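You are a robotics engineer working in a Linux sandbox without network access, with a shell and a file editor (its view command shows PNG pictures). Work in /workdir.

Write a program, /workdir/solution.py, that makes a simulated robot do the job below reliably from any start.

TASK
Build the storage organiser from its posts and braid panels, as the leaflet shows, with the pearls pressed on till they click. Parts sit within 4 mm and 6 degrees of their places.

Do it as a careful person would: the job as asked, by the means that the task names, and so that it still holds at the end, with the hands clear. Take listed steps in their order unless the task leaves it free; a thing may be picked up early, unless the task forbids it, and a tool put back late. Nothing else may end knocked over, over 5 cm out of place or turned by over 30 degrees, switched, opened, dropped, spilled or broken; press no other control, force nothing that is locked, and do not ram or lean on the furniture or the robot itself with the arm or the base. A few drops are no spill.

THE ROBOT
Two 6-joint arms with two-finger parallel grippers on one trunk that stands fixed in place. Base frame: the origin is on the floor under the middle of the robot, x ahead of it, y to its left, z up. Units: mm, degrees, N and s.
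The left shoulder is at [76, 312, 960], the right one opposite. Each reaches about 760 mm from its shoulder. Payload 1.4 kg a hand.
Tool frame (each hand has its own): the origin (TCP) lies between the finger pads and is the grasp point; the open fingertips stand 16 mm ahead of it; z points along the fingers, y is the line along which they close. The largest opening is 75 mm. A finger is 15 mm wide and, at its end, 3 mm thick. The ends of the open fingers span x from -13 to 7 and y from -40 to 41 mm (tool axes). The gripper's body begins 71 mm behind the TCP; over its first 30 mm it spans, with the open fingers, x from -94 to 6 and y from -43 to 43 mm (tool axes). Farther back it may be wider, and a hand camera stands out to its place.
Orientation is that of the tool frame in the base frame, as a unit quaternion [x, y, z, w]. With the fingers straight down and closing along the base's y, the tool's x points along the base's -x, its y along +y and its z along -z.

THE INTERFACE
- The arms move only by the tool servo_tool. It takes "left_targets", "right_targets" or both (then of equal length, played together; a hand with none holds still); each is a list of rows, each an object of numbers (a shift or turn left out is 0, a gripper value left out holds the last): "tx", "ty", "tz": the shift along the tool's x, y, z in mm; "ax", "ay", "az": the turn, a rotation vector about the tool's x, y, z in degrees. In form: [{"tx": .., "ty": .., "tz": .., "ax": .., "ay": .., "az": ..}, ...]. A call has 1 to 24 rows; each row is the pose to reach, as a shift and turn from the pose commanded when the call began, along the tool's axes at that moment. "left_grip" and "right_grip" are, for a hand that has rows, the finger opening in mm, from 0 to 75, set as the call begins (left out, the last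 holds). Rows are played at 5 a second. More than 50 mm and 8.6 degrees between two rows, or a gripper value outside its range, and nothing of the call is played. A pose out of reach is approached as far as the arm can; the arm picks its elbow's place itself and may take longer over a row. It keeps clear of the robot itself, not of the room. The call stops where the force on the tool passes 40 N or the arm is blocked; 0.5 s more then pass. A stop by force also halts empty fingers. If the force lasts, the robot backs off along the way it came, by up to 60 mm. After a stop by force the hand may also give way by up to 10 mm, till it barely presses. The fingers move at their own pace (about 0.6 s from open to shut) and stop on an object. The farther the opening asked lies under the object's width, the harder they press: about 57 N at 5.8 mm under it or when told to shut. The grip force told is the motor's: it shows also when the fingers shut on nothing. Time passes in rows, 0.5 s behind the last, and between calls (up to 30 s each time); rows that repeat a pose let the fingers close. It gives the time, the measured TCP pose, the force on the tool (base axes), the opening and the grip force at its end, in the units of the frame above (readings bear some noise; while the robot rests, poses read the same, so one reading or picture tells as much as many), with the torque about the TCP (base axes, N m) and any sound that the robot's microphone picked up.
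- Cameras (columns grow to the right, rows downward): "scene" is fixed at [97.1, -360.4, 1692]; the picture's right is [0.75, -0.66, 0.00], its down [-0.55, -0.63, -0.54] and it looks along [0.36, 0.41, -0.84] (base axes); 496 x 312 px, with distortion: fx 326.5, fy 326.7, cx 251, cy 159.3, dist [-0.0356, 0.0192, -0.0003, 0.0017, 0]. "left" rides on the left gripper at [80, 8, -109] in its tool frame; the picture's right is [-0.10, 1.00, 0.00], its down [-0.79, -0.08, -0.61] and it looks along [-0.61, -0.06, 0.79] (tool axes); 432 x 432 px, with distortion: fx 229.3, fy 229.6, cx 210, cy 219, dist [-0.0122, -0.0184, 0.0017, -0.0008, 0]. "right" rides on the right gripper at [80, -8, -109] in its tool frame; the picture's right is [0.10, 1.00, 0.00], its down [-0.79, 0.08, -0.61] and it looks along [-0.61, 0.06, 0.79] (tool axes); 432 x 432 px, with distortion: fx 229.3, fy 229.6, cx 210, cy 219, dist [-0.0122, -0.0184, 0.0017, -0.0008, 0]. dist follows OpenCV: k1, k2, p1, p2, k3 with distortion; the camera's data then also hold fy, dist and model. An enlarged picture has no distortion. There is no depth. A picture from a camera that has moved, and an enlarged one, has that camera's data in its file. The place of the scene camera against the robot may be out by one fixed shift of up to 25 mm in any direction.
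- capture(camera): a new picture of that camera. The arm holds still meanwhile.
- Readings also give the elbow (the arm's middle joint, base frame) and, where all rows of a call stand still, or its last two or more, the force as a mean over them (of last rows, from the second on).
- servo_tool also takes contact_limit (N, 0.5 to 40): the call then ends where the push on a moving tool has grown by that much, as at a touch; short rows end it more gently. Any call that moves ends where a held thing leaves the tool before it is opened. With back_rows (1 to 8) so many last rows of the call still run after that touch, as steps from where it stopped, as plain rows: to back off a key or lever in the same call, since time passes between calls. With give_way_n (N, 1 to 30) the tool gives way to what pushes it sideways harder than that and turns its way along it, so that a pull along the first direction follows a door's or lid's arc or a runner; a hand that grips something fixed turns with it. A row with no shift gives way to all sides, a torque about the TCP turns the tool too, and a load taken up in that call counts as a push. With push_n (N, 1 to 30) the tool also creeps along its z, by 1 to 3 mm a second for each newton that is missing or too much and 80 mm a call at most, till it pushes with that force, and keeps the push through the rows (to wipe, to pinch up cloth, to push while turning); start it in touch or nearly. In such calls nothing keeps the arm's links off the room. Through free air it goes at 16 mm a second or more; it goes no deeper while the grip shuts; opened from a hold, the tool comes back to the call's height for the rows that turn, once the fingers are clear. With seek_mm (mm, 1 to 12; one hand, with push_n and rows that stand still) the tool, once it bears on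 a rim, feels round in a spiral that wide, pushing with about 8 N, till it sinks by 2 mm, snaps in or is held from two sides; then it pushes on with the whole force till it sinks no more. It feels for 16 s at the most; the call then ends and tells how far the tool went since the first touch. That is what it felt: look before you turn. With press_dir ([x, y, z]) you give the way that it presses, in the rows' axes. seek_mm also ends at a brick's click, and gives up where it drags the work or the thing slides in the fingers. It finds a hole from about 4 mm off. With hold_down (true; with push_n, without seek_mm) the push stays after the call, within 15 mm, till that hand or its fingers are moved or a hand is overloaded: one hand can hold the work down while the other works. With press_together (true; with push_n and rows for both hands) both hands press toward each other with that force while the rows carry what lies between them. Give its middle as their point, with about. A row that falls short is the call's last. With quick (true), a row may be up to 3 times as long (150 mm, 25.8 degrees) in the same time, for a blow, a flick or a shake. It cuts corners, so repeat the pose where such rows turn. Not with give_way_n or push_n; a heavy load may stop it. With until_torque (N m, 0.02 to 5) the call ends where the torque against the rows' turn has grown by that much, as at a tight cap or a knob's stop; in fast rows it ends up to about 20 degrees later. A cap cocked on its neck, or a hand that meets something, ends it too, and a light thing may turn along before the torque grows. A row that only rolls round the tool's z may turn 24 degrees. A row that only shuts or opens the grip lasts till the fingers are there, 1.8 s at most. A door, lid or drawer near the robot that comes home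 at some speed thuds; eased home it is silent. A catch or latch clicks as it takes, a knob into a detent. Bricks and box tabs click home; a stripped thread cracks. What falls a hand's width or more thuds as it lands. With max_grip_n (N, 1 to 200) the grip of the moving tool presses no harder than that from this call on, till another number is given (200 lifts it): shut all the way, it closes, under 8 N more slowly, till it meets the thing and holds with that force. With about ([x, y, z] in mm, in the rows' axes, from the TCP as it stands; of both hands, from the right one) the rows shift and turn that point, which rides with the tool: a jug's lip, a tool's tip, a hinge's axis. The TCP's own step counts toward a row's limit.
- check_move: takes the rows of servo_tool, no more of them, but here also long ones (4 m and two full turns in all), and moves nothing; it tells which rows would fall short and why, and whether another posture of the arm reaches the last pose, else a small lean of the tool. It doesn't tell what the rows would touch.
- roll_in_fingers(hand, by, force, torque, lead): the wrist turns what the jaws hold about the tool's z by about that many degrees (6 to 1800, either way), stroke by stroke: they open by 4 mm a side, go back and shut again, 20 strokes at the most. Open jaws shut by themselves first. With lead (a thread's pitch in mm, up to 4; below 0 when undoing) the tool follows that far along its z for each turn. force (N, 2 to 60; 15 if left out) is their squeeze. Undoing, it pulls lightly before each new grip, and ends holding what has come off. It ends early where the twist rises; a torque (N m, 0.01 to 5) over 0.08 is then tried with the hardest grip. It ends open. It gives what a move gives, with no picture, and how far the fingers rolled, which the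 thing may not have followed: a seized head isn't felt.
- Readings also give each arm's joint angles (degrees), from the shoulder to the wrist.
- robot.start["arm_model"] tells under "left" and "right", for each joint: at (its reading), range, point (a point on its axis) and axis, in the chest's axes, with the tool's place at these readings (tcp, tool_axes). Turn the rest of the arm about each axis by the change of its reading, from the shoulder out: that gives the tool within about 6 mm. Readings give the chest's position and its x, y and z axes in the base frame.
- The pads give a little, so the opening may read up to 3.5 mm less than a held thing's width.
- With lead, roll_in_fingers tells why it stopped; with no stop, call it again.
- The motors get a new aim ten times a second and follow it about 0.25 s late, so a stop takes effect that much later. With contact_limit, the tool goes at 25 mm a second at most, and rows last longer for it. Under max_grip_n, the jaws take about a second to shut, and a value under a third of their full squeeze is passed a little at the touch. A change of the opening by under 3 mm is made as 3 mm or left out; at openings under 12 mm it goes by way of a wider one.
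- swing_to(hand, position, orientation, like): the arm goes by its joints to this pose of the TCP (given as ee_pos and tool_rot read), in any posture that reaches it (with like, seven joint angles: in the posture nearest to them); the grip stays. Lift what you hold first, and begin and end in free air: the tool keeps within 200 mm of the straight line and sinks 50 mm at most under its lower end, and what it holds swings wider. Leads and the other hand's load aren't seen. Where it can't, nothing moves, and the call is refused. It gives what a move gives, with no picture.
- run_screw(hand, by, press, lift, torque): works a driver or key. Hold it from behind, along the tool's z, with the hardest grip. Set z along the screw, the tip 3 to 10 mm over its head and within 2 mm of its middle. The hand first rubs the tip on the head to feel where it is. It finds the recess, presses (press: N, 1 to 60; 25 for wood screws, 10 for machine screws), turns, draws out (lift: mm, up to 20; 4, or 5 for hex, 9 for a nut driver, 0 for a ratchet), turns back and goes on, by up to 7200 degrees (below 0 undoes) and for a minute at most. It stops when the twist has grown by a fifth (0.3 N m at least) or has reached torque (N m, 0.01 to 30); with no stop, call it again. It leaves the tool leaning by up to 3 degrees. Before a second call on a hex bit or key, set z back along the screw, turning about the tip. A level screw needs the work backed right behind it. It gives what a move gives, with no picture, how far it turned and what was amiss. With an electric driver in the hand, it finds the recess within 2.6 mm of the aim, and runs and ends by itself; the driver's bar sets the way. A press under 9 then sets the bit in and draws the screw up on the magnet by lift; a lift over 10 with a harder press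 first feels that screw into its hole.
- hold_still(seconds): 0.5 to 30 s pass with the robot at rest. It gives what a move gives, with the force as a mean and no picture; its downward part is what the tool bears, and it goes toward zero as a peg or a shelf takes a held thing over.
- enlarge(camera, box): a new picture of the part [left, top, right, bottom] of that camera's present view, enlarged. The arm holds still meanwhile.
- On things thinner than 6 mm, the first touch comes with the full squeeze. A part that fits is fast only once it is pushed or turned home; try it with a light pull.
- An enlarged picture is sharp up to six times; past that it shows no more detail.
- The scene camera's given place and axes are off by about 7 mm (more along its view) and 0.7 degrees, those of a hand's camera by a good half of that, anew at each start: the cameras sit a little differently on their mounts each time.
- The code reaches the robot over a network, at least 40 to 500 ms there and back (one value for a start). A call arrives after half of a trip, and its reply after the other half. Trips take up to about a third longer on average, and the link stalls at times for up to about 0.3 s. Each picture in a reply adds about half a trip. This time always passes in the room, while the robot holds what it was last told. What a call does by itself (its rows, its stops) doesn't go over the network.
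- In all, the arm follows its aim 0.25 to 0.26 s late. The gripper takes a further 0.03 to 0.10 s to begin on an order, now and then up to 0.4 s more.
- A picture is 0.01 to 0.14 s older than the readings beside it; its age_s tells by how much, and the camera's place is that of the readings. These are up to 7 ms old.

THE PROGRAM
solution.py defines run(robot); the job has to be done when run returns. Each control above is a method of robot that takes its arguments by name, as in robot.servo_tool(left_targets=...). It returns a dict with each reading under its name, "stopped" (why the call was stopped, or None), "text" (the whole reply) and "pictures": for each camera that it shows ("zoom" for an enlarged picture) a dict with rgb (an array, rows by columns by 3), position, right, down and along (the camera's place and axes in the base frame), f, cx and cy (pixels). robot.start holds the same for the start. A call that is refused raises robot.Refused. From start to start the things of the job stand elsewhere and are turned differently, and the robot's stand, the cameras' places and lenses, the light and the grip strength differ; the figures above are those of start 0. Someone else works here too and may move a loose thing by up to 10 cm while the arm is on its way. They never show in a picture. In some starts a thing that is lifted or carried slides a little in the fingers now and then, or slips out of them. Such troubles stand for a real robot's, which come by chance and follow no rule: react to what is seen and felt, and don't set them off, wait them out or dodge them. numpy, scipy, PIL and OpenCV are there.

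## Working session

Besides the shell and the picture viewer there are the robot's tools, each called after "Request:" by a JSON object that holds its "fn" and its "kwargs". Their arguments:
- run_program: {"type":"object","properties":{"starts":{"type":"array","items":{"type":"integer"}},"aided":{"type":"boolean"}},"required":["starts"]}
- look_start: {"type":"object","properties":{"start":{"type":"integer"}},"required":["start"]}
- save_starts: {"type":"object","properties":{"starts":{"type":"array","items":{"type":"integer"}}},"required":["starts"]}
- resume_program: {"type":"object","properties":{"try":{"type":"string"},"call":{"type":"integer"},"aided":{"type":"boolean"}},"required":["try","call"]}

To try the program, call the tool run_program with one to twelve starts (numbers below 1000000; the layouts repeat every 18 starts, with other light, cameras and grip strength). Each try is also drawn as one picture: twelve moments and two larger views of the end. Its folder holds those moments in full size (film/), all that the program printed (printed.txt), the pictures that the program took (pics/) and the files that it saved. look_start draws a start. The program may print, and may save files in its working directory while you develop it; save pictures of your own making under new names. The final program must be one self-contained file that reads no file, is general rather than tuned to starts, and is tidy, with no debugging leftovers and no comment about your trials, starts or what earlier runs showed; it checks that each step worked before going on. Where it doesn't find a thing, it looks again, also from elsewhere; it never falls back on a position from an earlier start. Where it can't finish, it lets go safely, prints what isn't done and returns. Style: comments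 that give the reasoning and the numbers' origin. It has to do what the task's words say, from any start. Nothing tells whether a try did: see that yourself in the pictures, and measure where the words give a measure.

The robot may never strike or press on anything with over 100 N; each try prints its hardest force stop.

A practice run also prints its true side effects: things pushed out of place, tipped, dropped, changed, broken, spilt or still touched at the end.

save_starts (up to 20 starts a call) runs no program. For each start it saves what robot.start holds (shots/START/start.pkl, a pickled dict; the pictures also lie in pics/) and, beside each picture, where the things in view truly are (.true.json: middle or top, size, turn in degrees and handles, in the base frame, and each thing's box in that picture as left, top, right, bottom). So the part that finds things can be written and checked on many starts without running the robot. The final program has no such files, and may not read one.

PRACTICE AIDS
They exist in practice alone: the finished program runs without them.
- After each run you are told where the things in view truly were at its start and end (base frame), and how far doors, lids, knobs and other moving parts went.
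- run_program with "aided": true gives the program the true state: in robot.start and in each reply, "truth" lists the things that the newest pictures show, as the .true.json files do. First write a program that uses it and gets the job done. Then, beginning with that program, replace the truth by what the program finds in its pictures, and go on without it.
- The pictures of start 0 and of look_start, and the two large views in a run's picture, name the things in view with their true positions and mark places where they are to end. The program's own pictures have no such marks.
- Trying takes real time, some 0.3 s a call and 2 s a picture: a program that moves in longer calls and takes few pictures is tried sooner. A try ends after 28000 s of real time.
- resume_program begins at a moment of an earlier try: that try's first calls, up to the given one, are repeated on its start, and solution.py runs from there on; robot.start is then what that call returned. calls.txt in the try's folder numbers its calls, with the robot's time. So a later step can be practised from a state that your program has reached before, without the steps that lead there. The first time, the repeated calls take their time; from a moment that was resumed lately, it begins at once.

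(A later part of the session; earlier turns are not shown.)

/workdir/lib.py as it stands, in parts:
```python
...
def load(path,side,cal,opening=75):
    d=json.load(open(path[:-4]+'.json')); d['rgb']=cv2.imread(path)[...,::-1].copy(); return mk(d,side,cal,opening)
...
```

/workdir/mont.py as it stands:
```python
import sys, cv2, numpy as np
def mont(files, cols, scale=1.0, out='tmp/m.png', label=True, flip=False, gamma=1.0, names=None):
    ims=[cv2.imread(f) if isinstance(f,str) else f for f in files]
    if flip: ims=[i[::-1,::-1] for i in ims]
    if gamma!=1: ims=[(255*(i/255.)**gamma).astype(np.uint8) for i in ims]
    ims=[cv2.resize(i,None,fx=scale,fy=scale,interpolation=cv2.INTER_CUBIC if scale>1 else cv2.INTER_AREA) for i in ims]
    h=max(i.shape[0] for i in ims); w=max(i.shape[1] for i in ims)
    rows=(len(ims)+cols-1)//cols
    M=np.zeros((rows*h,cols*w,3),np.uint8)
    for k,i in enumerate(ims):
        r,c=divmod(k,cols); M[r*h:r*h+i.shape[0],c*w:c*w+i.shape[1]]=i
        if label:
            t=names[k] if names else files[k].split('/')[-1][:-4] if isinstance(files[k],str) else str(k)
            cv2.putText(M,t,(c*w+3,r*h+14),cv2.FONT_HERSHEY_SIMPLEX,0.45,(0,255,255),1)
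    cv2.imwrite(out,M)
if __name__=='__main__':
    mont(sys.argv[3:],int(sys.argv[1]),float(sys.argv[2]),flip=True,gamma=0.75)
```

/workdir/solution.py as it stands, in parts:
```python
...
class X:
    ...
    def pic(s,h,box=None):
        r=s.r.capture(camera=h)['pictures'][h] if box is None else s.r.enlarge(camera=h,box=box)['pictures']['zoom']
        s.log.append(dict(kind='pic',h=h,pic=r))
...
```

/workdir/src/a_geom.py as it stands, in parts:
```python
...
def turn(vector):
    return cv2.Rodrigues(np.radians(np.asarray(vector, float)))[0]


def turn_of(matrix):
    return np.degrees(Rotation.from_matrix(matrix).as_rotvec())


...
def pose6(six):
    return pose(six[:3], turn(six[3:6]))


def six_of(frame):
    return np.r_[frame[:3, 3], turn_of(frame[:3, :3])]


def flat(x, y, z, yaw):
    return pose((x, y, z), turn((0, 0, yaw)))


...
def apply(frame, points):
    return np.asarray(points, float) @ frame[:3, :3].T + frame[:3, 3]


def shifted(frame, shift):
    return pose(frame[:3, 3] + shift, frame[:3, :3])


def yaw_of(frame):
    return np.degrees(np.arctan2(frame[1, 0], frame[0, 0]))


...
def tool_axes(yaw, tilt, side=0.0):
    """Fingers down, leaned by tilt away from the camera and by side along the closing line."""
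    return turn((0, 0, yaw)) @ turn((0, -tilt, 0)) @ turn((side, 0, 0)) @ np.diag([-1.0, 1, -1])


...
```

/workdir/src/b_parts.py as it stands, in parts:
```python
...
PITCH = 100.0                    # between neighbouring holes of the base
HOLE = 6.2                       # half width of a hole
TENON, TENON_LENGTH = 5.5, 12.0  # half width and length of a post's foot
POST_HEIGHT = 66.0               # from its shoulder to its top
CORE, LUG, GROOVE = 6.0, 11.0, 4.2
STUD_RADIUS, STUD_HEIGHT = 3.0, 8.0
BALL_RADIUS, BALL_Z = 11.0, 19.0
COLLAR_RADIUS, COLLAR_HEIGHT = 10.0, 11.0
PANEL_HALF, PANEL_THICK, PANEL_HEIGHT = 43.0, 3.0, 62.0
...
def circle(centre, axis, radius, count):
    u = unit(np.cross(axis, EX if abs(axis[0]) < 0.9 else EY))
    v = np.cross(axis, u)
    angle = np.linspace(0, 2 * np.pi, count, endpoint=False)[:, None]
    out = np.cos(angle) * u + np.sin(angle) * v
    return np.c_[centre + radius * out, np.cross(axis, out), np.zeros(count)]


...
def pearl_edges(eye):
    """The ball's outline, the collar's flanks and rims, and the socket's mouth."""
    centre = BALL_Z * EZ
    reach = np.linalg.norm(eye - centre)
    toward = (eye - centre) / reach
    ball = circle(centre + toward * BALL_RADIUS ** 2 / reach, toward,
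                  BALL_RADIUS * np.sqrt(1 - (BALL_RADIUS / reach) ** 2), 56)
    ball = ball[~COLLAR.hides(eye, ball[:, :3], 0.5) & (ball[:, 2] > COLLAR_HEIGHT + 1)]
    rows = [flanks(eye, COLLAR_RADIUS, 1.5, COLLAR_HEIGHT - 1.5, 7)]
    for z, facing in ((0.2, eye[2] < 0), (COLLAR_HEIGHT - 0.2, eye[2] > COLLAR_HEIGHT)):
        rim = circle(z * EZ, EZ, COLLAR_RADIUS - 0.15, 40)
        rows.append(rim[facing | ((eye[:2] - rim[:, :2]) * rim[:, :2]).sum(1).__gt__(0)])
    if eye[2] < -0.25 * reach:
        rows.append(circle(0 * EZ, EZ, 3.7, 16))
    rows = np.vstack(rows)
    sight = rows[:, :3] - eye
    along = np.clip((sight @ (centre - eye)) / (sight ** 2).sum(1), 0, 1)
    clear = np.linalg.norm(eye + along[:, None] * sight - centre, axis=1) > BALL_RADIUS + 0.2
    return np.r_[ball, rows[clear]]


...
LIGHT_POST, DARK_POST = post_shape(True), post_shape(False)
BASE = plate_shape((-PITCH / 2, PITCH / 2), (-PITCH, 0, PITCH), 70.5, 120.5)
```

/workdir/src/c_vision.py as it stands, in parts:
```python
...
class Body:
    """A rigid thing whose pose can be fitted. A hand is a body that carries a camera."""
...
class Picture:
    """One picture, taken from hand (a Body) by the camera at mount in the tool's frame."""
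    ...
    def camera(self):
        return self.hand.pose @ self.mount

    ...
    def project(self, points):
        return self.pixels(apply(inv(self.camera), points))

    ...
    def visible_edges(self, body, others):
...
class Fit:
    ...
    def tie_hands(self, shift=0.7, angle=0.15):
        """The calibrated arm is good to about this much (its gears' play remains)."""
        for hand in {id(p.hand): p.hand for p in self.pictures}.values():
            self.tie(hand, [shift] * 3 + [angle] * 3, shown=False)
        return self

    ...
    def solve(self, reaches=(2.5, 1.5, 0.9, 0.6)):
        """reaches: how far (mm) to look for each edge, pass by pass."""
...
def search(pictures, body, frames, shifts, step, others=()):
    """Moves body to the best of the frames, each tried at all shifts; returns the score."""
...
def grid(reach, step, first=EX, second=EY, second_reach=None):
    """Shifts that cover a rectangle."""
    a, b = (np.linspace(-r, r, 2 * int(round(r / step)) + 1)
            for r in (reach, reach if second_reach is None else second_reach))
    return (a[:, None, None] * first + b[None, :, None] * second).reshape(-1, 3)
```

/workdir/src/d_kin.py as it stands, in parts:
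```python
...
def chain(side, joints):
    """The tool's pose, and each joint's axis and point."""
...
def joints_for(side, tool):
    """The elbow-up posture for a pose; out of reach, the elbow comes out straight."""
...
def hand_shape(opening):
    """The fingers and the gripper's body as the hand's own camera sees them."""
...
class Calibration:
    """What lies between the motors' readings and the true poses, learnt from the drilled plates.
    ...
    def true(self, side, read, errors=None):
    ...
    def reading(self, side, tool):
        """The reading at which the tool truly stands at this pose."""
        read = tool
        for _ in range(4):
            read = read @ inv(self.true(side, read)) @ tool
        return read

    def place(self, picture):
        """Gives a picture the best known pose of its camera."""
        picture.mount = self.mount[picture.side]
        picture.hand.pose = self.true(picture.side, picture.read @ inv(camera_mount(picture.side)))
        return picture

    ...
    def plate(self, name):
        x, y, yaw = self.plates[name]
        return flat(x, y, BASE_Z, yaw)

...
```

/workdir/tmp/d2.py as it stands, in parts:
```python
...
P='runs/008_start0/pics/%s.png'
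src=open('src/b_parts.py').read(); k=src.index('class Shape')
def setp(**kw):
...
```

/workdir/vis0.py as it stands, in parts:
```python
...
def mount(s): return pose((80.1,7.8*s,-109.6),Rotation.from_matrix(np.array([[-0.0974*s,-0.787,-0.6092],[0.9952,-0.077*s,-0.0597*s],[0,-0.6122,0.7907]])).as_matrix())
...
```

```bash
cd /workdir && python3 - <<'EOF'
import re
s=open('src/b_parts.py').read()
s=s.replace("HOLE = 6.2 ","HOLE = 6.3 ").replace("TENON, TENON_LENGTH = 5.5, 12.0","TENON, TENON_LENGTH = 5.8, 12.0").replace("6.0, 11.0, 4.2","6.0, 11.0, 3.9")
s=s.replace("BALL_RADIUS, BALL_Z = 11.0, 19.0","BALL_RADIUS, BALL_Z = 12.0, 18.3").replace("COLLAR_RADIUS, COLLAR_HEIGHT = 10.0, 11.0","COLLAR_RADIUS, COLLAR_HEIGHT = 11.1, 11.0").replace("STUD_RADIUS, STUD_HEIGHT = 3.0, 8.0","STUD_RADIUS, STUD_HEIGHT = 2.95, 8.5")
s=s.replace("rows.append(rim[facing | ((eye[:2] - rim[:, :2]) * rim[:, :2]).sum(1).__gt__(0)])","rows.append(rim[facing | (((eye[:2] - rim[:, :2]) * rim[:, :2]).sum(1) > 0)])")
s=s.replace("circle(0 * EZ, EZ, 3.7, 16)","circle(0 * EZ, EZ, 4.1, 16)")
open('src/b_parts.py','w').write(s)
EOF
cat > build.py <<'EOF'
import sys,glob
out=''.join(open(f).read() for f in sorted(glob.glob('/workdir/src/[a-y]_*.py')))
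for f in sys.argv[1:]: out+='\n\n'+open(f).read()
open('/workdir/solution.py','w').write(out); compile(out,'s','exec'); print(len(out.splitlines()),'lines')
EOF
cat > src/e_arm.py <<'EOF'
# ---------------------------------------------------------------- moving

# How far (degrees) each joint rests behind its command after turning down and up: its friction.
LAG = np.array([[-0.1, -0.42, -0.12, -0.8, -0.48, -0.55], [0.1, 0.27, 0.4, 0.45, 0.45, 0.55]])


class Arm:
    """One arm with its hand and camera. Poses that come in and go out are true poses."""

    def __init__(self, robot, calibration, side):
        self.robot, self.calibration, self.side = robot, calibration, side
        self.name = "left" if side > 0 else "right"
        self.lag = LAG.copy()
        self.note(robot.start)
        self.command = self.read

    def note(self, reply):
        self.reply = reply
        self.read = pose(reply[self.name + "_ee_pos"], Rotation.from_quat(reply[self.name + "_tool_rot"]).as_matrix())
        self.joints = joints_for(self.side, self.read)
        self.width = reply[self.name + "_width"]
        self.force = np.array(reply[self.name + "_ft_force"])
        return reply

    @property
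    def pose(self):
        return self.calibration.true(self.side, self.read)

    def joints_at(self, tool):
        return joints_for(self.side, self.calibration.reading(self.side, tool))

    def play(self, commands, grip=None, **options):
        """Plays commanded poses as rows."""
        for first in range(0, len(commands), 24):
            rows = [dict(zip(("tx", "ty", "tz", "ax", "ay", "az"), six_of(inv(self.command) @ c).tolist()))
                    for c in commands[first:first + 24]]
            if grip is not None:
                options[self.name + "_grip"] = float(grip)
            self.note(self.robot.servo_tool(**{self.name + "_targets": rows}, **options))
            self.command = commands[first + len(rows) - 1]
            if self.reply["stopped"]:
                self.command = self.read
                break
        return self.reply

    def swing(self, tool):
        self.command = self.calibration.reading(self.side, tool)
        self.note(self.robot.swing_to(hand=self.name, position=self.command[:3, 3].tolist(),
                                      orientation=Rotation.from_matrix(self.command[:3, :3]).as_quat().tolist()))

    def line(self, tool, step=20.0, rest=0, **options):
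        """A straight move; each joint's command leads by its friction."""
        start = self.pose
        change = turn_of(tool[:3, :3] @ start[:3, :3].T)
        count = int(max(np.linalg.norm(tool[:3, 3] - start[:3, 3]) / step, np.linalg.norm(change) / 6)) + 1
        joints, commands = self.joints, []
        for t in np.linspace(0, 1, count + 1)[1:]:
            goal = self.joints_at(pose(start[:3, 3] + t * (tool[:3, 3] - start[:3, 3]), turn(t * change) @ start[:3, :3]))
            commands.append(chain(self.side, goal + self.lead(goal - joints))[0])
            joints = goal
        return self.play(commands + commands[-1:] * rest, **options)

    def lead(self, change):
        return self.lag.mean(0) + np.clip(change / 0.04, -1, 1) * (self.lag[1] - self.lag[0]) / 2

    def look(self, point=None, size=None):
        """A picture; with point and size (mm), an enlarged one of that spot."""
        if point is None:
            raw = self.robot.capture(camera=self.name)["pictures"][self.name]
        else:
            lens = self.robot.start["pictures"][self.name]
            x, y, z = apply(inv(self.pose @ self.calibration.mount[self.side]), point)
            half = float(np.clip(lens["f"] * size / 2 / z * (1 + (x * x + y * y) / z ** 2 / 2), 36, 215))
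            u, v = np.clip([lens["cx"] + lens["f"] * x / z, lens["cy"] + lens["f"] * y / z], half, 431 - half)
            box_ = [int(u - half), int(v - half), int(u - half) + int(2 * half), int(v - half) + int(2 * half)]
            raw = self.robot.enlarge(camera=self.name, box=box_)["pictures"]["zoom"]
        picture = Picture(raw)
        picture.side, picture.hand = self.side, Body(hand_shape(self.width), np.eye(4))
        return self.calibration.place(picture)


EOF
mkdir -p exp; cat > exp/common.py <<'EOF'
import pickle
np.set_printoptions(precision=2,suppress=True,linewidth=200)
def dbg(pic,bodies,name,others=()):
    scale=1.5
    im=cv2.resize((255*(pic.rgb[...,::-1]/255.)**.75).astype(np.uint8),None,fx=scale,fy=scale,interpolation=cv2.INTER_CUBIC)
    cols=[(0,255,0),(0,0,255),(255,0,255),(255,255,0),(255,0,0)]
    for i,b in enumerate(bodies):
        for u,v in pic.project(apply(b.pose,pic.visible_edges(b,list(bodies)+list(others))[:,:3])):
            cv2.circle(im,(int(round((u+.5)*scale-.5)),int(round((v+.5)*scale-.5))),1,cols[i%5],-1)
    cv2.imwrite(name+'.jpg',im[::-1,::-1])
def cal0():
    cal=Calibration(); cal.errors,cal.mount,cal.plates=pickle.load(open('/workdir/tmp/cal0.pkl','rb')); return cal
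EOF
cat > exp/e1.py <<'EOF'
def run(robot):
    cal=cal0(); A=Arm(robot,cal,1); log=open('log.txt','w')
    def P(*a): print(*a,file=log,flush=True)
    post=Body(LIGHT_POST,flat(331,270,762,146))
    R=tool_axes(-34,20); G=pose((331,270,817),R)
    A.swing(shifted(G,(0,0,90))); A.line(shifted(G,(0,0,45)),rest=3,grip=60)
    p=A.look((331,270,800),120); search([p],post,[post.pose],grid(6,1),1); F=Fit([p]).tie(post,[10,10,1,.5,.5,10]).solve(); P('post',post.pose[:3,3],F.support[post]); dbg(p,[post],'a')
    G=pose(apply(post.pose,(0,0,55)),tool_axes(yaw_of(post.pose)-180,20))
    A.line(G,10,rest=2); P('at',six_of(inv(G)@A.pose))
    A.play([A.command]*5,grip=0); P('w',A.width,six_of(inv(G)@A.pose))
    held=inv(A.pose)@post.pose
    A.line(shifted(G,(0,0,100)),20)
    base=Body(BASE,cal.plate('base')); hole=flat(*apply(base.pose,(-50,100,0)),180)
    def measure(name=None):
        nonlocal held
        p=A.look(hole[:3,3]+(0,0,25),130); post.pose=p.hand.pose@held
        F=Fit([p]).tie_hands().tie(post,[2,2,2,2,2,2],to=p.hand).tie(base,[2,2,.01,.01,.01,.5],frame=flat(*base.pose[:2,3],765,yaw_of(base.pose))).solve()
        held=inv(p.hand.pose)@post.pose; hole[:]=base.pose@flat(-50,100,0,180)
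        if name: dbg(p,[post,base],name)
        tip=inv(hole)@post.pose@pose((0,0,-12))
        return six_of(tip),p.hand.pose@inv(A.pose),F
    def tool_for(six): return hole@pose6(np.array(six,float))@pose((0,0,12))@inv(held)
    A.line(tool_for((0,0,90,0,0,0)),40); A.line(tool_for((0,0,6,0,0,0)),15,rest=3)
    for k in range(3):
        t,D,F=measure('m%d'%k); P('tip',t,'held',six_of(held),F.support.values(),'D',six_of(inv(A.pose)@D@A.pose))
        T=inv(D)@tool_for((0,0,4,0,0,0)); A.line(T,rest=2); P('  err',A.pose[:3,3]-T[:3,3],joints_for(1,A.command)-A.joints)
    # stiffness: press beside the hole
    A.line(inv(D)@tool_for((-25,0,3,0,0,0)),rest=2); c0=A.command
    for d in (0,3,6,9,12,16,20,25,30,20,10,0):
        r=A.play([shifted(c0,(0,0,-d))]*3); q=A.joints; tool,ax,pt=chain(1,q)
        tau=(np.cross(ax,(tool[:3,3]-pt)/1000)@A.force)+ax@np.array(r['left_torque'])
        P(d,A.read[:3,3]-c0[:3,3],'F',A.force,'e',joints_for(1,A.command)-q,'tau',tau,r['stopped'])
        if r['stopped']: break
    rng=np.random.default_rng(0)
    for k in range(10):
        A.swing(shifted(A.pose,(0,0,20)))
        off=rng.uniform(-2.5,2.5,2)
        A.line(inv(D)@tool_for((*off,3,0,0,0)),8,rest=2); t,D,F=measure(); P('before',t)
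        t0=A.reply['t']; r=A.play([A.command]*2,push_n=8,seek_mm=4,press_dir=(A.pose[:3,:3].T@-EZ).tolist())
        P('   ',round(r['t']-t0,1),r['stopped'],r['text'][:r['text'].find('left_ee')][:300].replace('\n',' | '))
        t,D2,F=measure('s%d'%k); P('after ',t,'base',base.pose[:2,3],A.force,six_of(held))
        A.command=A.read; A.line(shifted(A.pose,(0,0,20)),6)
EOF
python3 build.py exp/common.py exp/e1.py
```

```text
789 lines
```

Request:
{"fn": "run_program", "kwargs": {"starts": [0]}}

```text
start 0: the program ran to its end; ended at 227 s after 87 calls; force stops 0; side effects: og post is still touched; picture: runs/009_start0/film.png
truly, at the start (base frame, mm): organiser base middle [500.0, 0.0, 757.0], turned -90.0 degrees; corner post middle [550.0, 411.0, 792.0], turned 36.0 degrees; corner post middle [649.0, 318.0, 783.0], turned -102.0 degrees; dark post middle [426.0, 285.0, 788.0], turned -13.0 degrees; dark post middle [504.0, 392.0, 788.0], turned -25.0 degrees; corner post middle [331.0, 265.0, 792.0], turned 146.0 degrees; corner post middle [611.0, 387.0, 792.0], turned 40.0 degrees; braid panel middle [580.0, -210.0, 780.0], turned -90.0 degrees; braid panel middle [515.0, -335.0, 780.0], turned -90.0 degrees; braid panel middle [450.0, -210.0, 780.0], turned -90.0 degrees; braid panel middle [385.0, -335.0, 780.0], turned -90.0 degrees; braid panel middle [450.0, -335.0, 780.0], turned -90.0 degrees; braid panel middle [515.0, -210.0, 780.0], turned -90.0 degrees; handle divider middle [580.0, -335.0, 803.0], turned -90.0 degrees; pearl finial middle [441.0, 429.0, 761.0], turned 15.0 degrees; pearl finial middle [501.0, 348.0, 761.0], turned 123.0 degrees
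truly, at the end (base frame, mm): organiser base middle [487.0, 7.0, 757.0], turned -92.0 degrees; corner post middle [550.0, 411.0, 792.0], turned 36.0 degrees; corner post middle [649.0, 318.0, 783.0], turned -102.0 degrees; dark post middle [426.0, 285.0, 788.0], turned -13.0 degrees; dark post middle [504.0, 392.0, 788.0], turned -25.0 degrees; corner post middle [435.0, 106.0, 827.0], turned 177.0 degrees; corner post middle [611.0, 387.0, 792.0], turned 40.0 degrees; braid panel middle [580.0, -210.0, 780.0], turned -90.0 degrees; braid panel middle [515.0, -335.0, 780.0], turned -90.0 degrees; braid panel middle [450.0, -210.0, 780.0], turned -90.0 degrees; braid panel middle [385.0, -335.0, 780.0], turned -90.0 degrees; braid panel middle [450.0, -335.0, 780.0], turned -90.0 degrees; braid panel middle [515.0, -210.0, 780.0], turned -90.0 degrees; handle divider middle [580.0, -335.0, 803.0], turned -90.0 degrees; pearl finial middle [441.0, 429.0, 761.0], turned 15.0 degrees; pearl finial middle [501.0, 347.0, 761.0], turned 123.0 degrees
```

```bash
cd /workdir && cat runs/009_start0/log.txt | sed 's/np.float64//g'; python3 -c "
from mont import mont
mont(['runs/009_start0/%s.jpg'%n for n in ('a','m0','m2','s0','s1','s2')],3,0.8)"
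```

```text
post [330.38 270.15 762.89] ((0.937007874015748), 238)
at [ 1.58 -0.46  0.62  0.13  0.28 -0.03]
w 21.3 [ 1.34 -0.65  0.71  0.13  0.29 -0.03]
tip [ 0.38  1.2   5.17 -0.71  0.15  0.17] held [ 16.94   1.13  51.54 176.2    0.02 -29.83] dict_values([((0.9612068965517241), 223), ((1.0), 40)]) D [ 0.17 -0.27 -0.37  0.1  -0.04  0.05]
  err [-1.53 -0.57 -0.38] [-0.21 -0.32  0.17 -0.78 -0.34 -0.5 ]
tip [ 3.6   0.76  2.69 -0.02 -0.64 -0.01] held [ 16.86   1.11  52.04 176.02  -0.41 -30.5 ] dict_values([((0.9396551724137931), 218), ((1.0), 28)]) D [ 0.39 -0.22  0.08  0.07 -0.01  0.12]
  err [0.73 0.25 0.37] [-0.07 -0.18 -0.25 -0.25  0.38 -0.35]
tip [-1.99  0.71  4.24  0.06  0.38  0.01] held [ 16.78   1.11  52.05 176.04  -0.54 -30.26] dict_values([((0.9267241379310345), 215), ((1.0), 42)]) D [ 0.21 -0.11  0.3   0.03  0.16  0.02]
  err [-1.84  0.73 -1.63] [-0.06 -0.3   0.02  0.5  -0.41 -0.24]
0 [ 2.   -1.08  0.85] F [-4.3  1.6  1. ] e [-0.05 -0.14  0.41  0.   -0.28 -0.69] tau [ 0.15  0.07  1.16  1.01 -0.06 -0.02] None
3 [ 1.1  -0.38 -0.95] F [-0.8 -0.5  1. ] e [-0.01  0.11  0.28 -0.21 -0.2  -0.55] tau [ 0.34 -0.34 -0.07  0.13 -0.13  0.05] None
6 [ 0.1  -0.78 -2.05] F [ 2.4 -1.4  8.1] e [-0.14  0.28  0.46 -0.72 -0.26 -0.45] tau [ 0.05 -3.84 -3.03 -0.87 -0.    0.11] None
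9 [ 0.2  -0.28 -2.85] F [-2.7  0.9  9.6] e [-0.07  0.72  0.21 -0.64 -0.23 -0.37] tau [ 0.15 -3.75 -1.56  0.45  0.01 -0.05] None
12 [ 0.1  -0.18 -3.55] F [-1.8  0.5 15. ] e [-0.09  0.82  0.62 -1.31 -0.29 -0.39] tau [ 0.12 -6.22 -3.3   0.07  0.02 -0.01] None
16 [ 0.4  -0.18 -4.35] F [-1.4 -0.1 20.8] e [-0.1   1.13  0.85 -1.73 -0.3  -0.15] tau [ 0.3  -8.75 -4.98 -0.19 -0.03 -0.  ] None
20 [ 0.2  -0.58 -5.25] F [-2.9  1.4 25.7] e [-0.16  1.42  1.12 -2.28 -0.3  -0.1 ] tau [ -0.01 -10.6   -5.58   0.17   0.13  -0.09] None
25 [ 0.9   0.22 -9.55] F [-3.2  2.5 28.1] e [-0.11  1.61  0.94 -2.1  -0.48  0.11] tau [ -0.45 -11.58  -5.97   0.22   0.28  -0.08] None
30 [  8.9   -0.88 -12.15] F [-3.4  1.5 26.8] e [-0.07  1.76  0.93 -0.38 -1.21  0.29] tau [  0.04 -11.17  -5.81   0.06   0.12  -0.09] None
20 [19.9  -3.18 -9.15] F [-0.6  1.1  9. ] e [ 0.08  0.76  0.39  3.65 -1.71  0.39] tau [-0.33 -3.99 -2.23 -0.23  0.27 -0.1 ] None
10 [ 8.6  -0.88 -8.15] F [-0.2  1.   0.5] e [ 0.11  0.11 -0.08  2.01 -0.64  0.35] tau [-0.33 -0.24 -0.03  0.03  0.18 -0.1 ] None
0 [ 0.7   0.92 -2.65] F [ 0.4  0.  -2.2] e [-0.   -0.3  -0.14  0.42 -0.33  0.27] tau [-0.08  0.87  0.43 -0.06  0.05 -0.  ] None
before [ 4.99 -3.53  5.04  1.58 -0.04  1.  ]
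    18.7 None t: 58.5 | 
after  [ 5.58 -1.49 -4.86  3.42 -1.71  2.79] base [499.4    3.84] [-3.7  3.2  6.6] [  23.08   -0.21   45.65 -176.39    2.68   34.37]
before [ 3.08 -2.91  2.32  0.03 -2.82 -0.19]
    18.2 None t: 81.2 | 
after  [ 6.04 -3.02 -1.95 -0.2  -7.01 -1.36] base [497.33   3.48] [ 2.1 -1.4  9.7] [  30.55   -0.16   40.62 -173.22    1.44   48.03]
before [ 9.2   1.16  2.37 -0.73 -5.91 -0.2 ]
    18.2 None t: 104.2 | 
after  [11.59  4.97 -3.91 -1.1  -6.69  1.2 ] base [503.97   5.16] [-3.1  4.9 10.1] [ 33.58   0.08  37.59 167.65  -1.29 -64.32]
before [ 3.66 -1.86  2.96 -0.66 -5.39 -0.25]
    4.7 stopped in row 2 (left hand): it sank and bears again, or is held from two sides; the commanded pose is now the measured one t: 113.7 | 
after  [  2.19  -0.33 -10.69  -0.2   -4.25  -0.24] base [501.61   5.23] [-3.5  1.1  5.2] [ 35.54   0.11  34.51 164.36  -1.1  -71.89]
before [ 1.78 -1.08  0.56 -0.11 -0.42 -0.36]
    18.3 None t: 136.9 | 
after  [  3.19  -1.84 -12.76   2.57   1.26   0.44] base [500.71   2.82] [-2.9 -3.5  9.1] [ 37.93   0.13  29.67 162.98  -1.02 -75.48]
before [ 2.14 -2.04  2.49 -0.29 -3.25 -0.23]
    17.9 None t: 159.4 | 
after  [-0.12  1.8  -3.56  3.23 -0.41  0.77] base [501.31   2.26] [ 1.3 -0.4  9.1] [ 40.35  -0.11  25.4  157.48  -1.62 -86.07]
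before [ 5.31 -4.17  0.73 -0.34 -1.14  0.18]
    17.8 None t: 181.8 | 
after  [ 2.58  2.28 -1.67  3.74 -2.56  2.49] base [500.66   4.28] [-2.9  1.8 12.9] [  42.79   -0.29   16.36  148.33   -2.74 -100.33]
before [ 7.44 -8.18  0.99 -1.31 -5.83 -0.74]
    6.4 stopped in row 2 (left hand): it sank and bears again, or is held from two sides; the commanded pose is now the measured one t: 192.9 | 
after  [ 0.86 -7.6  -9.6   0.1  -1.48 -0.27] base [498.88   3.25] [-1.3  1.2  2.8] [  44.61    0.32    9.25  143.09   -1.22 -108.47]
before [ 0.93  0.48  2.45  0.03 -0.62 -0.34]
    7.7 None t: 205.5 | 
after  [ 7.9  -0.21 -1.25  1.56  2.58 -0.89] base [496.46   5.96] [ 2.  -0.4 -1.5] [  44.62    0.12    8.93  143.07   -1.37 -108.74]
before [-1.81 -3.25  1.55  0.29  0.04 -1.17]
    14.7 None t: 225.2 | 
after  [ 2.22 -1.26 -1.71  1.87  1.29 -3.16] base [496.08   7.56] [ 0.6 -0.8 -3.1] [  44.19   -0.03    8.89  142.98   -1.52 -108.97]
```

View /workdir/tmp/m.png

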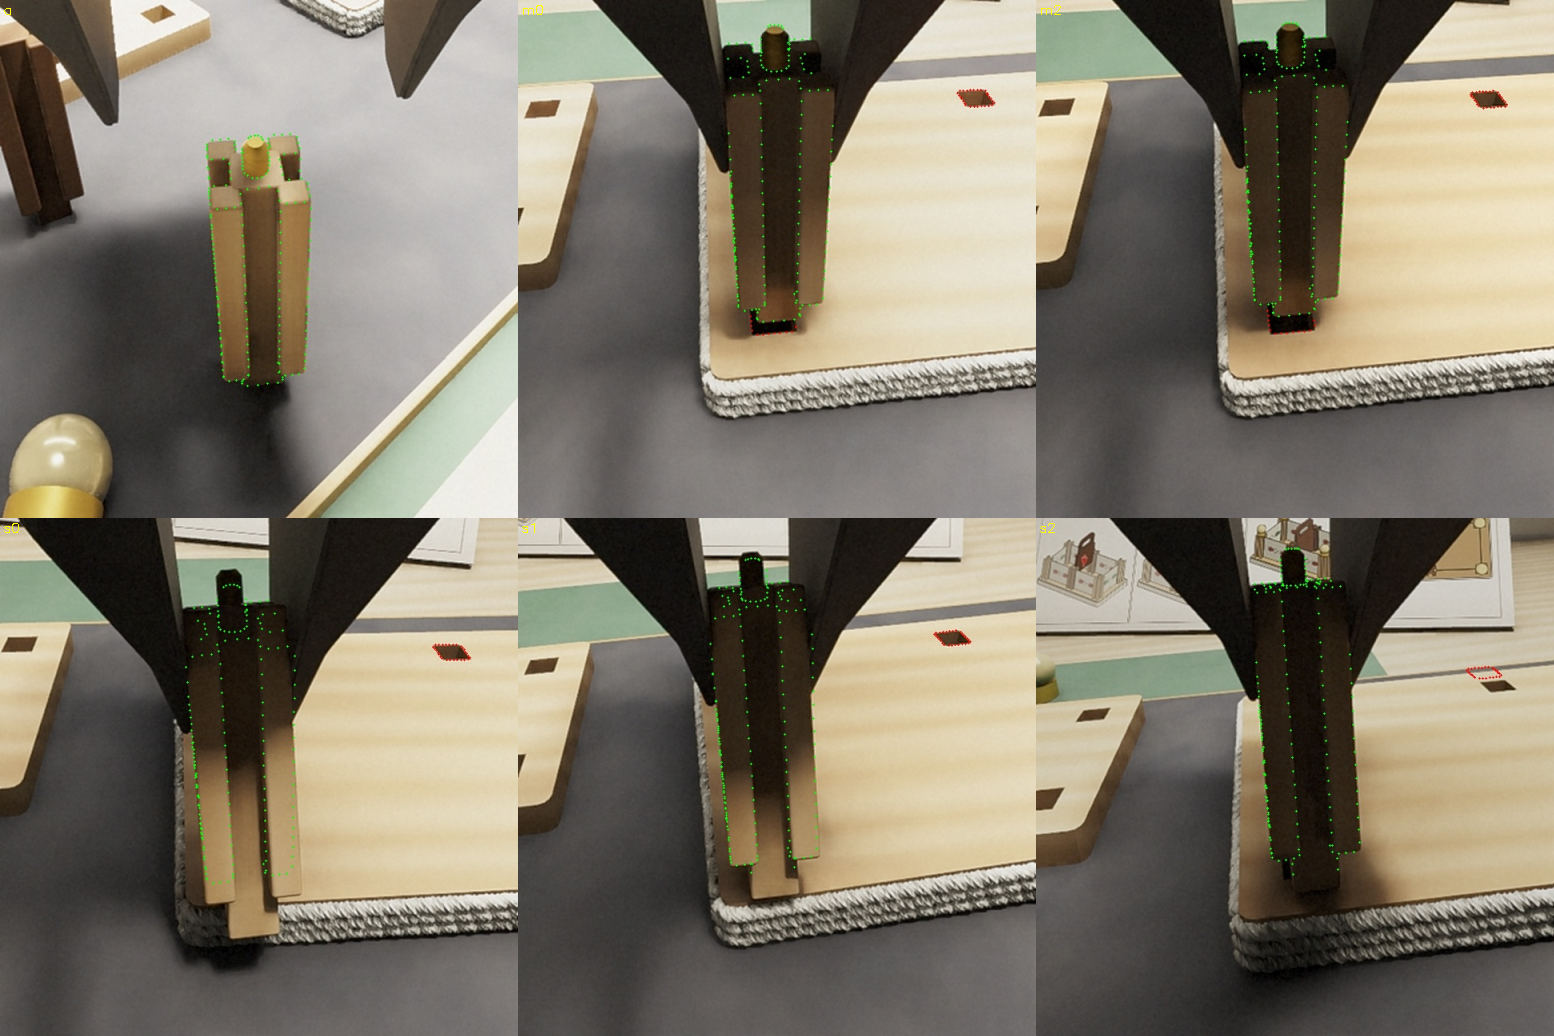

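```bash
cd /workdir
python3 - <<'EOF'
s=open('/workdir/src/e_arm.py').read()
s=s.replace('''

class Arm:''','''STIFFNESS = np.array([430.0, 430, 300, 10, 10, 10])    # N m per radian, from pressing on the table


class Arm:''')
s=s.replace('''    def look(self''','''    def slopes(self, point):
        """How a point of the room that rides with the tool moves, in mm per degree of each joint."""
        tool, axes, points = chain(self.side, self.joints)
        back = self.pose @ inv(tool)
        return np.radians(np.cross(axes @ back[:3, :3].T, point - apply(back, points))).T

    def bias(self, point, force):
        """The joints' commands that make the tool push with this force (N) at a point."""
        return np.degrees(np.degrees(self.slopes(point)).T @ force / 1000 / STIFFNESS)

    def nudge(self, change, rest=2):
        """Turns the joints a little; the commands of those with no change stay as they are."""
        command, before = joints_for(self.side, self.command), self.joints
        moved = np.abs(change) > 0.025
        way = (change > 0).astype(int)
        command[moved] = (before + change + self.lag[way, range(6)])[moved]
        self.play([chain(self.side, command)[0]] * rest)
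        for j in np.flatnonzero(moved):
            behind = command[j] - self.joints[j]
            if (self.joints[j] - before[j]) * np.sign(change[j]) < 0.02:
                behind += 0.05 * np.sign(change[j])
            self.lag[way[j], j] = np.clip(behind, LAG[way[j], j] - 0.5, LAG[way[j], j] + 0.5)

    def trim(self, local, goal, within=0.25):
        """Aims a point of the tool by the wrist alone, so that lowering the shoulder takes it to goal."""
        for _ in range(6):
            tool = self.pose
            slopes = self.slopes(apply(tool, local))
            axes = chain(self.side, self.joints)[1].T
            miss = np.r_[apply(goal, local) - apply(tool, local), turn_of(goal[:3, :3] @ tool[:3, :3].T)[2]]
            used = [1, 3, 4, 5]
            change = np.zeros(6)
            change[used] = np.linalg.solve(np.r_[slopes, axes[2:]][:, used], miss)
            drop, change[1] = change[1], 0
            if np.linalg.norm(slopes @ change) < within and abs(change[5]) < 0.3:
                break
            change[5] *= abs(change[5]) > 0.2
            self.nudge(change)
        return drop, np.linalg.norm(slopes @ change), _

    def look(self''')
open('/workdir/src/e_arm.py','w').write(s)
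EOF
cat > exp/e2.py <<'EOF'
def run(robot):
    cal=cal0(); A=Arm(robot,cal,1); log=open('log.txt','w')
    def P(*a): print(*a,file=log,flush=True)
    post=Body(LIGHT_POST,flat(330.4,270.1,762.5,145.5))
    G=pose(apply(post.pose,(0,0,47)),tool_axes(yaw_of(post.pose)-180,20))
    A.swing(shifted(G,(0,0,90))); A.line(shifted(G,(0,0,45)),rest=3,grip=60)
    A.line(G,10,rest=2)
    A.play([A.command]*5,grip=0)
    held=inv(A.pose)@post.pose@flat(0,0,0,180)
    A.line(shifted(G,(0,0,100)),20)
    base=Body(BASE,cal.plate('base')); hole=flat(*apply(base.pose,(-50,100,0)),0); D=np.eye(4)
    def measure(name=None):
        nonlocal held,D
        p0=A.look(); p=A.look(hole[:3,3]+(0,0,8),60); p.hand=p0.hand; post.pose=p.hand.pose@held
        F=Fit([p0,p]).tie_hands().tie(post,[2,2,2,2,2,2],to=p.hand).tie(base,[2,2,.01,.01,.01,.5],frame=flat(*base.pose[:2,3],765,yaw_of(base.pose))).solve()
        held=inv(p.hand.pose)@post.pose; hole[:]=base.pose@flat(-50,100,0,0)
        if name: dbg(p,[post,base],name)
        D=p.hand.pose@inv(A.pose)
        return six_of(inv(hole)@post.pose@pose((0,0,-12))),[round(v[0],2) for v in F.support.values()]
    def tool_for(shift,lean):
        # low corner (-x,+y) at the hole's corner + shift
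        c=np.array([-TENON,TENON,0])
        return inv(D)@hole@pose(c+shift,turn((-lean,-lean,0)))@pose(-c+(0,0,12))@inv(held)
    A.line(tool_for((0,0,90),0),40)
    rng=np.random.default_rng(0)
    cases=[(0,0,0,0)]*3+[(0,.6,0,0),(0,-.6,0,0),(0,0,.6,0),(0,0,-.6,0)]+[(10,1.5,-1.5,1),(10,3,-3,1),(10,.5,-3,1),(10,3,-.5,1),(10,1.5,-1.5,0),(10,4,-4,1.5),(7,2,-2,1),(14,2,-2,1)]
    for k,(lean,ox,oy,f) in enumerate(cases):
        A.line(tool_for((ox,oy,3.5),lean),8,rest=3); P('case',lean,ox,oy,f,measure())
        for it in range(2):
            corner=apply(held,(-TENON,TENON,-12))
            r=A.trim(corner,tool_for((ox,oy,0),lean)); P('  trim',np.array(r),*measure('m%d'%k))
        corner=apply(held,(-TENON,TENON,-12)); r=A.trim(corner,tool_for((ox,oy,0),lean))
        where=lambda: apply(inv(hole)@D@A.pose,corner)-(-TENON,TENON,0)
        P('  at',where(),np.array(r))
        c=joints_for(1,A.command); c[1]=A.joints[1]+A.lag[1,1]+r[0]+(2.0 if lean else 3)/-A.slopes(hole[:3,3])[2,1]
        A.play([chain(1,c)[0]]*3); P('  down',where(),A.force)
        if lean:
            b=A.bias(hole[:3,3],np.array([-f,f,0])); q=A.joints; c[3:]=(q+A.lag.mean(0)+b)[3:]
            A.play([chain(1,c)[0]]*3); P('  side',where(),A.force)
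            c[1]+=2/-A.slopes(hole[:3,3])[2,1]
            A.play([chain(1,c)[0]]*3); P('  down',where(),A.force)
            rows=[chain(1,A.joints_at(tool_for((0,0,-4-2*t),lean*(1-t)))+A.lag.mean(0)+b)[0] for t in np.linspace(0,1,6)[1:]]
            A.play(rows+rows[-1:]); P('  up  ',where(),A.force)
        if where()[2]<-2.5:
            rows=[chain(1,A.joints_at(tool_for((0,0,z),0))+A.lag.mean(0))[0] for z in (-8,-11,-14,-15,-15)]
            A.play(rows); P('  home',where(),A.force,*measure('h%d'%k))
        A.line(tool_for((0,0,12),0),5)
EOF
python3 build.py exp/common.py exp/e2.py
```

```text
835 lines
```

Request:
{"fn": "run_program", "kwargs": {"starts": [0]}}

```text
start 0: the program ran to its end; ended at 434 s after 423 calls; force stops 0; side effects: og post is still touched; picture: runs/010_start0/film.png
truly, at the start (base frame, mm): organiser base middle [500.0, 0.0, 757.0], turned -90.0 degrees; corner post middle [550.0, 411.0, 792.0], turned 36.0 degrees; corner post middle [649.0, 318.0, 783.0], turned -102.0 degrees; dark post middle [426.0, 285.0, 788.0], turned -13.0 degrees; dark post middle [504.0, 392.0, 788.0], turned -25.0 degrees; corner post middle [331.0, 265.0, 792.0], turned 146.0 degrees; corner post middle [611.0, 387.0, 792.0], turned 40.0 degrees; braid panel middle [580.0, -210.0, 780.0], turned -90.0 degrees; braid panel middle [515.0, -335.0, 780.0], turned -90.0 degrees; braid panel middle [450.0, -210.0, 780.0], turned -90.0 degrees; braid panel middle [385.0, -335.0, 780.0], turned -90.0 degrees; braid panel middle [450.0, -335.0, 780.0], turned -90.0 degrees; braid panel middle [515.0, -210.0, 780.0], turned -90.0 degrees; handle divider middle [580.0, -335.0, 803.0], turned -90.0 degrees; pearl finial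 middle [441.0, 429.0, 761.0], turned 15.0 degrees; pearl finial middle [501.0, 348.0, 761.0], turned 123.0 degrees
truly, at the end (base frame, mm): organiser base middle [499.0, 3.0, 757.0], turned -91.0 degrees; corner post middle [649.0, 318.0, 783.0], turned -102.0 degrees; dark post middle [426.0, 285.0, 788.0], turned -13.0 degrees; corner post middle [449.0, 104.0, 818.0], turned 179.0 degrees; corner post middle [611.0, 387.0, 792.0], turned 40.0 degrees; braid panel middle [580.0, -210.0, 780.0], turned -90.0 degrees; braid panel middle [515.0, -335.0, 780.0], turned -90.0 degrees; braid panel middle [450.0, -210.0, 780.0], turned -90.0 degrees; braid panel middle [385.0, -335.0, 780.0], turned -90.0 degrees; braid panel middle [450.0, -335.0, 780.0], turned -90.0 degrees; braid panel middle [515.0, -210.0, 780.0], turned -90.0 degrees; handle divider middle [580.0, -335.0, 803.0], turned -90.0 degrees; pearl finial middle [441.0, 430.0, 761.0], turned 15.0 degrees; pearl finial middle [501.0, 348.0, 761.0], turned 123.0 degrees; pearl finial middle [655.0, 250.0, 755.0], turned -154.0 degrees; pearl finial middle [334.0, 325.0, 761.0], turned 51.0 degrees
```

```bash
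cd /workdir && cat runs/010_start0/log.txt | sed 's/np.float64//g'
```

```text
case 0 0 0 0 (array([-1.06, -1.28,  1.71,  1.03, -0.54,  0.5 ]), [(0.83), (0.98)])
  trim [0.11 0.42 5.  ] [-0.69  0.79 -0.26  1.36 -0.69 -0.06] [(0.84), (1.0)]
  trim [0.   0.25 5.  ] [ 1.74 -0.11  0.74  1.31 -1.   -0.12] [(0.82), (0.98)]
  at [ 0.26 -0.06  1.02] [0.14 0.24 3.  ]
  down [-0.28  0.63 -4.34] [-3.   1.7  0.5]
  home [ -0.37   1.01 -11.87] [-0.8 -0.4  5.2] [ -1.     0.82 -11.88  -0.02   1.11   0.03] [(0.86), (1.0)]
case 0 0 0 0 (array([-0.38,  0.71,  1.62, -0.5 , -0.96,  0.17]), [(0.83), (0.98)])
  trim [0.1  0.68 5.  ] [ 0.18 -0.09  0.52 -0.61 -1.06  0.25] [(0.83), (0.98)]
  trim [0.05 0.04 0.  ] [ 0.4  -0.18  0.44 -0.63 -1.11  0.27] [(0.84), (0.99)]
  at [0.16 0.23 0.09] [-0.06  1.39  5.  ]
  down [-0.5   0.91 -2.78] [-1.4  0.4  1.4]
  home [ -0.63   0.35 -12.09] [-2.3  1.7  4.2] [ -0.7    0.69 -11.69  -0.03   0.6   -0.03] [(0.85), (0.99)]
case 0 0 0 0 (array([-1.25,  0.4 ,  2.36,  0.03, -0.52,  0.12]), [(0.81), (0.98)])
  trim [0.09 0.41 5.  ] [ 0.01 -0.86  0.77  0.27 -0.79  0.01] [(0.82), (0.99)]
  trim [0.08 0.22 2.  ] [-0.11 -0.77  0.68  0.29 -0.85 -0.01] [(0.81), (0.98)]
  at [0.8  0.16 0.42] [0.03 0.86 5.  ]
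  down [-0.96  1.39 -2.31] [0.3 0.4 2.8]
case 0 0.6 0 0 (array([-0.59,  1.72,  1.99,  0.16,  0.12,  0.22]), [(0.82), (0.97)])
  trim [0.08 2.46 5.  ] [ 0.38  0.08  0.66 -0.14 -0.28  0.09] [(0.81), (0.95)]
  trim [0.01 1.75 5.  ] [ 1.25 -0.5  -0.08 -0.21 -0.66 -0.08] [(0.82), (0.97)]
  at [0.8  1.12 0.78] [0.15 1.62 5.  ]
  down [ 0.77  1.31 -3.19] [ 0.4 -1.   2.5]
  home [  0.79   0.82 -11.48] [-1.3  0.6  4.9] [ -0.95   0.77 -11.77   0.05   1.15  -0.29] [(0.84), (0.99)]
case 0 -0.6 0 0 (array([-1.49,  1.5 ,  1.19,  0.26, -0.12,  0.5 ]), [(0.84), (0.98)])
  trim [-0.05  0.09  5.  ] [-0.85  0.32 -0.29 -0.02 -0.5  -0.18] [(0.85), (0.99)]
  trim [-0.05  0.17  1.  ] [-0.99  0.24 -0.   -0.04 -0.77 -0.17] [(0.8), (0.99)]
  at [-0.9   0.3  -0.29] [-0.03  0.5   5.  ]
  down [-0.92  1.08 -2.18] [0.8 0.6 1.5]
case 0 0 0.6 0 (array([-1.2 , -0.74,  0.86,  0.15,  0.35,  0.06]), [(0.81), (0.99)])
  trim [0.05 0.99 5.  ] [-1.24  2.23  0.66  0.66 -0.37 -0.18] [(0.78), (0.99)]
  trim [0.03 2.02 5.  ] [-0.12  0.8   0.41  0.31 -0.69  0.07] [(0.8), (0.98)]
  at [0.58 0.5  1.36] [0.19 0.18 3.  ]
  down [-1.16  0.61 -2.28] [-1.5  0.6  2.9]
case 0 0 -0.6 0 (array([-1.7 ,  1.74,  1.46,  0.34,  0.94, -0.02]), [(0.84), (0.99)])
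  trim [0.16 1.06 5.  ] [-0.81 -0.05  0.06 -0.07  0.28 -0.31] [(0.76), (1.0)]
  trim [0.01 1.71 5.  ] [ 2.6  -2.3   0.31 -0.56 -0.33  0.29] [(0.81), (0.98)]
  at [ 0.34 -0.21  0.11] [-0.    0.24  5.  ]
  down [-1.09  0.5  -2.75] [0.9 0.4 1.8]
  home [ -0.28   0.8  -11.77] [-4.4  2.5  4.6] [ -0.34   0.58 -11.73   0.01   1.22  -0.18] [(0.85), (1.0)]
case 10 1.5 -1.5 1 (array([  1.63,  -0.94,   5.92,  -9.65, -10.88,   0.44]), [(0.87), (1.0)])
  trim [0.57 0.13 2.  ] [  2.88  -1.68   5.98  -9.77 -11.29  -0.03] [(0.87), (1.0)]
  trim [0.48 0.11 1.  ] [  2.31  -2.2    5.86  -9.97 -11.32  -0.04] [(0.84), (0.99)]
  at [ 4.5  -3.65  4.61] [0.45 0.83 5.  ]
  down [-0.37 -2.4  -2.79] [-0.6  0.6  1. ]
  side [-0.8  -0.89 -3.12] [-1.7  0.3  0.8]
  down [-1.1  -0.9  -3.62] [1.3 0.5 3.3]
  up   [-1.92  0.86 -5.15] [-2.6  1.3  0.3]
  home [ -1.64   0.17 -12.15] [ 1.7 -1.1  7.6] [ -0.96   0.77 -11.64  -0.22   1.44  -0.71] [(0.81), (0.99)]
case 10 3 -3 1 (array([-14.85,   8.06,   0.76,  -7.75,  -8.37,   0.15]), [(0.82), (0.95)])
  trim [0.72 1.98 5.  ] [  5.37  -5.01   8.74 -10.45 -12.41  -0.22] [(0.89), (0.99)]
  trim [0.83 0.74 5.  ] [  7.2   -4.53   8.97 -10.27 -12.44  -0.26] [(0.9), (1.0)]
  at [ 5.22 -3.22  5.06] [0.72 1.03 5.  ]
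  down [ 1.49 -2.66 -3.28] [-3.7  1.1  2. ]
  side [-0.41  0.63 -4.46] [ 1.7 -1.8  1.9]
  down [-0.51 -0.15 -5.77] [-2.6  0.9  1.7]
  up   [-1.49 -0.03 -5.28] [-1.8  1.6  0.2]
  home [ -0.96  -0.65 -12.12] [-1.3  1.1  5.2] [ -0.27   0.68 -11.48  -0.32   1.22  -0.33] [(0.85), (1.0)]
case 10 0.5 -3 1 (array([-14.74,   7.36,   1.53,  -7.93,  -8.39,   0.46]), [(0.8), (0.99)])
  trim [0.78 1.99 5.  ] [  2.24  -3.74   7.12 -10.19 -11.25   0.35] [(0.84), (1.0)]
  trim [0.7  0.21 5.  ] [  3.63  -4.17   7.87 -10.22 -11.87   0.15] [(0.86), (1.0)]
  at [ 2.93 -3.76  5.05] [0.71 4.76 5.  ]
  down [ 1.42 -2.53 -2.02] [-1.6  0.7  3.2]
  side [ 0.78 -2.22 -2.26] [-0.1  0.9  2.1]
  down [-0.78 -0.43 -4.3 ] [ 1.3 -1.   1.7]
  up   [-1.35  0.59 -5.71] [-2.7  1.6 -0.9]
  home [ -1.09  -0.32 -12.09] [ 0.5 -0.2  8.9] [ -0.78   0.67 -11.81  -0.09   1.13  -0.56] [(0.83), (0.99)]
case 10 3 -0.5 1 (array([  2.95,  -0.74,   7.31, -10.19, -11.07,   0.45]), [(0.88), (1.0)])
  trim [0.77 0.08 3.  ] [  4.98  -0.86   7.71 -10.14 -11.69  -0.26] [(0.87), (0.98)]
  trim [0.76 0.88 5.  ] [  4.56  -1.68   7.91 -10.4  -11.63   0.09] [(0.86), (0.99)]
  at [ 4.69 -1.72  5.02] [0.67 1.26 5.  ]
  down [ 2.18 -0.52 -1.97] [-3.9  1.3  0.2]
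  side [-0.12  1.49 -2.86] [-2.7  0.7  1. ]
  down [-0.51  1.1  -3.86] [-0.9 -1.   2.5]
  up   [-1.1   0.41 -5.52] [-2.3  1.1  1.5]
  home [ -0.62   0.28 -11.82] [ 1.6 -0.4  8.6] [ -0.87   0.64 -11.8   -0.02   1.14  -0.81] [(0.82), (0.99)]
case 10 1.5 -1.5 0 (array([-13.58,   8.26,   1.05,  -8.22,  -8.07,   0.81]), [(0.81), (1.0)])
  trim [0.74 0.17 4.  ] [  3.58  -2.78   7.51 -10.46 -11.6    0.33] [(0.86), (0.99)]
  trim [0.76 0.36 5.  ] [  2.8   -2.38   7.65 -10.2  -11.64  -0.2 ] [(0.84), (1.0)]
  at [ 3.14 -1.87  5.24] [0.88 1.38 5.  ]
  down [-0.64  0.92 -3.17] [-1.9 -0.6  2. ]
  side [-0.43  0.52 -3.46] [ 0.1 -0.5  1.6]
  down [-0.02 -0.07 -5.66] [-1.9  1.4  1.4]
  up   [ 2.33 -0.89 -4.04] [-3.7  2.5  0.5]
  home [  2.01  -0.83 -12.  ] [-1.1  0.3  3.8] [ -0.62   0.61 -11.8   -0.72   0.58   0.28] [(0.84), (0.95)]
case 10 4 -4 1.5 (array([-13.86,   6.3 ,   0.93,  -8.  ,  -7.98,   0.53]), [(0.76), (0.98)])
  trim [0.81 0.58 5.  ] [  6.94  -5.9    9.01 -10.29 -11.95  -0.13] [(0.85), (1.0)]
  trim [0.79 0.65 5.  ] [  8.27  -4.75   8.87  -9.95 -12.26   0.01] [(0.86), (1.0)]
  at [ 6.38 -4.93  5.55] [0.74 0.2  3.  ]
  down [ 4.14 -4.23 -1.14] [-0.7 -0.3  0.8]
  side [ 0.65 -3.07 -2.34] [ 2.7 -0.9  3.2]
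  down [-1.25 -1.5  -3.5 ] [0.2 0.  1.5]
  up   [-4.86  2.74 -5.65] [-3.   1.2  0.4]
  home [ -3.82   2.   -11.87] [-1.8  2.4  4.7] [ -0.57   0.69 -11.46   0.19   1.37  -0.87] [(0.85), (1.0)]
case 7 2 -2 1 (array([-14.72,   7.86,   1.39,  -4.96,  -5.33,  -0.43]), [(0.83), (0.99)])
  trim [0.76 0.3  5.  ] [ 5.59 -4.23  6.68 -7.28 -8.39 -0.09] [(0.83), (1.0)]
  trim [0.64 0.95 5.  ] [ 2.79 -2.83  5.09 -7.05 -8.05 -0.12] [(0.87), (0.98)]
  at [ 2.48 -1.61  3.76] [0.63 1.41 5.  ]
  down [ 0.16  0.43 -1.57] [ 0.  -0.3  1.4]
  side [-1.4   1.59 -2.58] [ 0.2 -0.2  1.7]
  down [-0.6   2.81 -3.78] [-2.8  0.3  2.4]
  up   [-1.1   0.46 -5.14] [-2.1  0.2  0.4]
  home [ -0.6   -0.14 -11.94] [-0.6  0.1  4.2] [ -0.33   0.59 -11.58  -0.42   0.82  -0.59] [(0.85), (0.98)]
case 14 2 -2 1 (array([ -0.99,  -2.04,   9.08, -13.95, -15.03,   0.4 ]), [(0.83), (0.97)])
  trim [0.93 1.26 5.  ] [  4.17  -1.85  10.68 -13.93 -16.28  -0.28] [(0.86), (0.99)]
  trim [0.99 0.19 3.  ] [  4.54  -2.83   9.95 -14.25 -16.01  -0.32] [(0.86), (0.99)]
  at [ 5.   -3.18  6.96] [0.94 0.24 0.  ]
  down [ 0.33 -1.86 -2.93] [-0.3  0.6  0.9]
  side [-0.82 -0.86 -3.9 ] [ 0.4 -0.4  0.7]
  down [-0.42 -0.24 -4.52] [-2.3  0.8  2.5]
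  up   [-1.44  0.02 -6.  ] [-2.6  1.6 -0.1]
  home [ -0.96   0.09 -11.9 ] [-2.1  1.4  4.7] [ -0.32   0.55 -11.74  -0.46   1.02   0.04] [(0.82), (0.98)]
```

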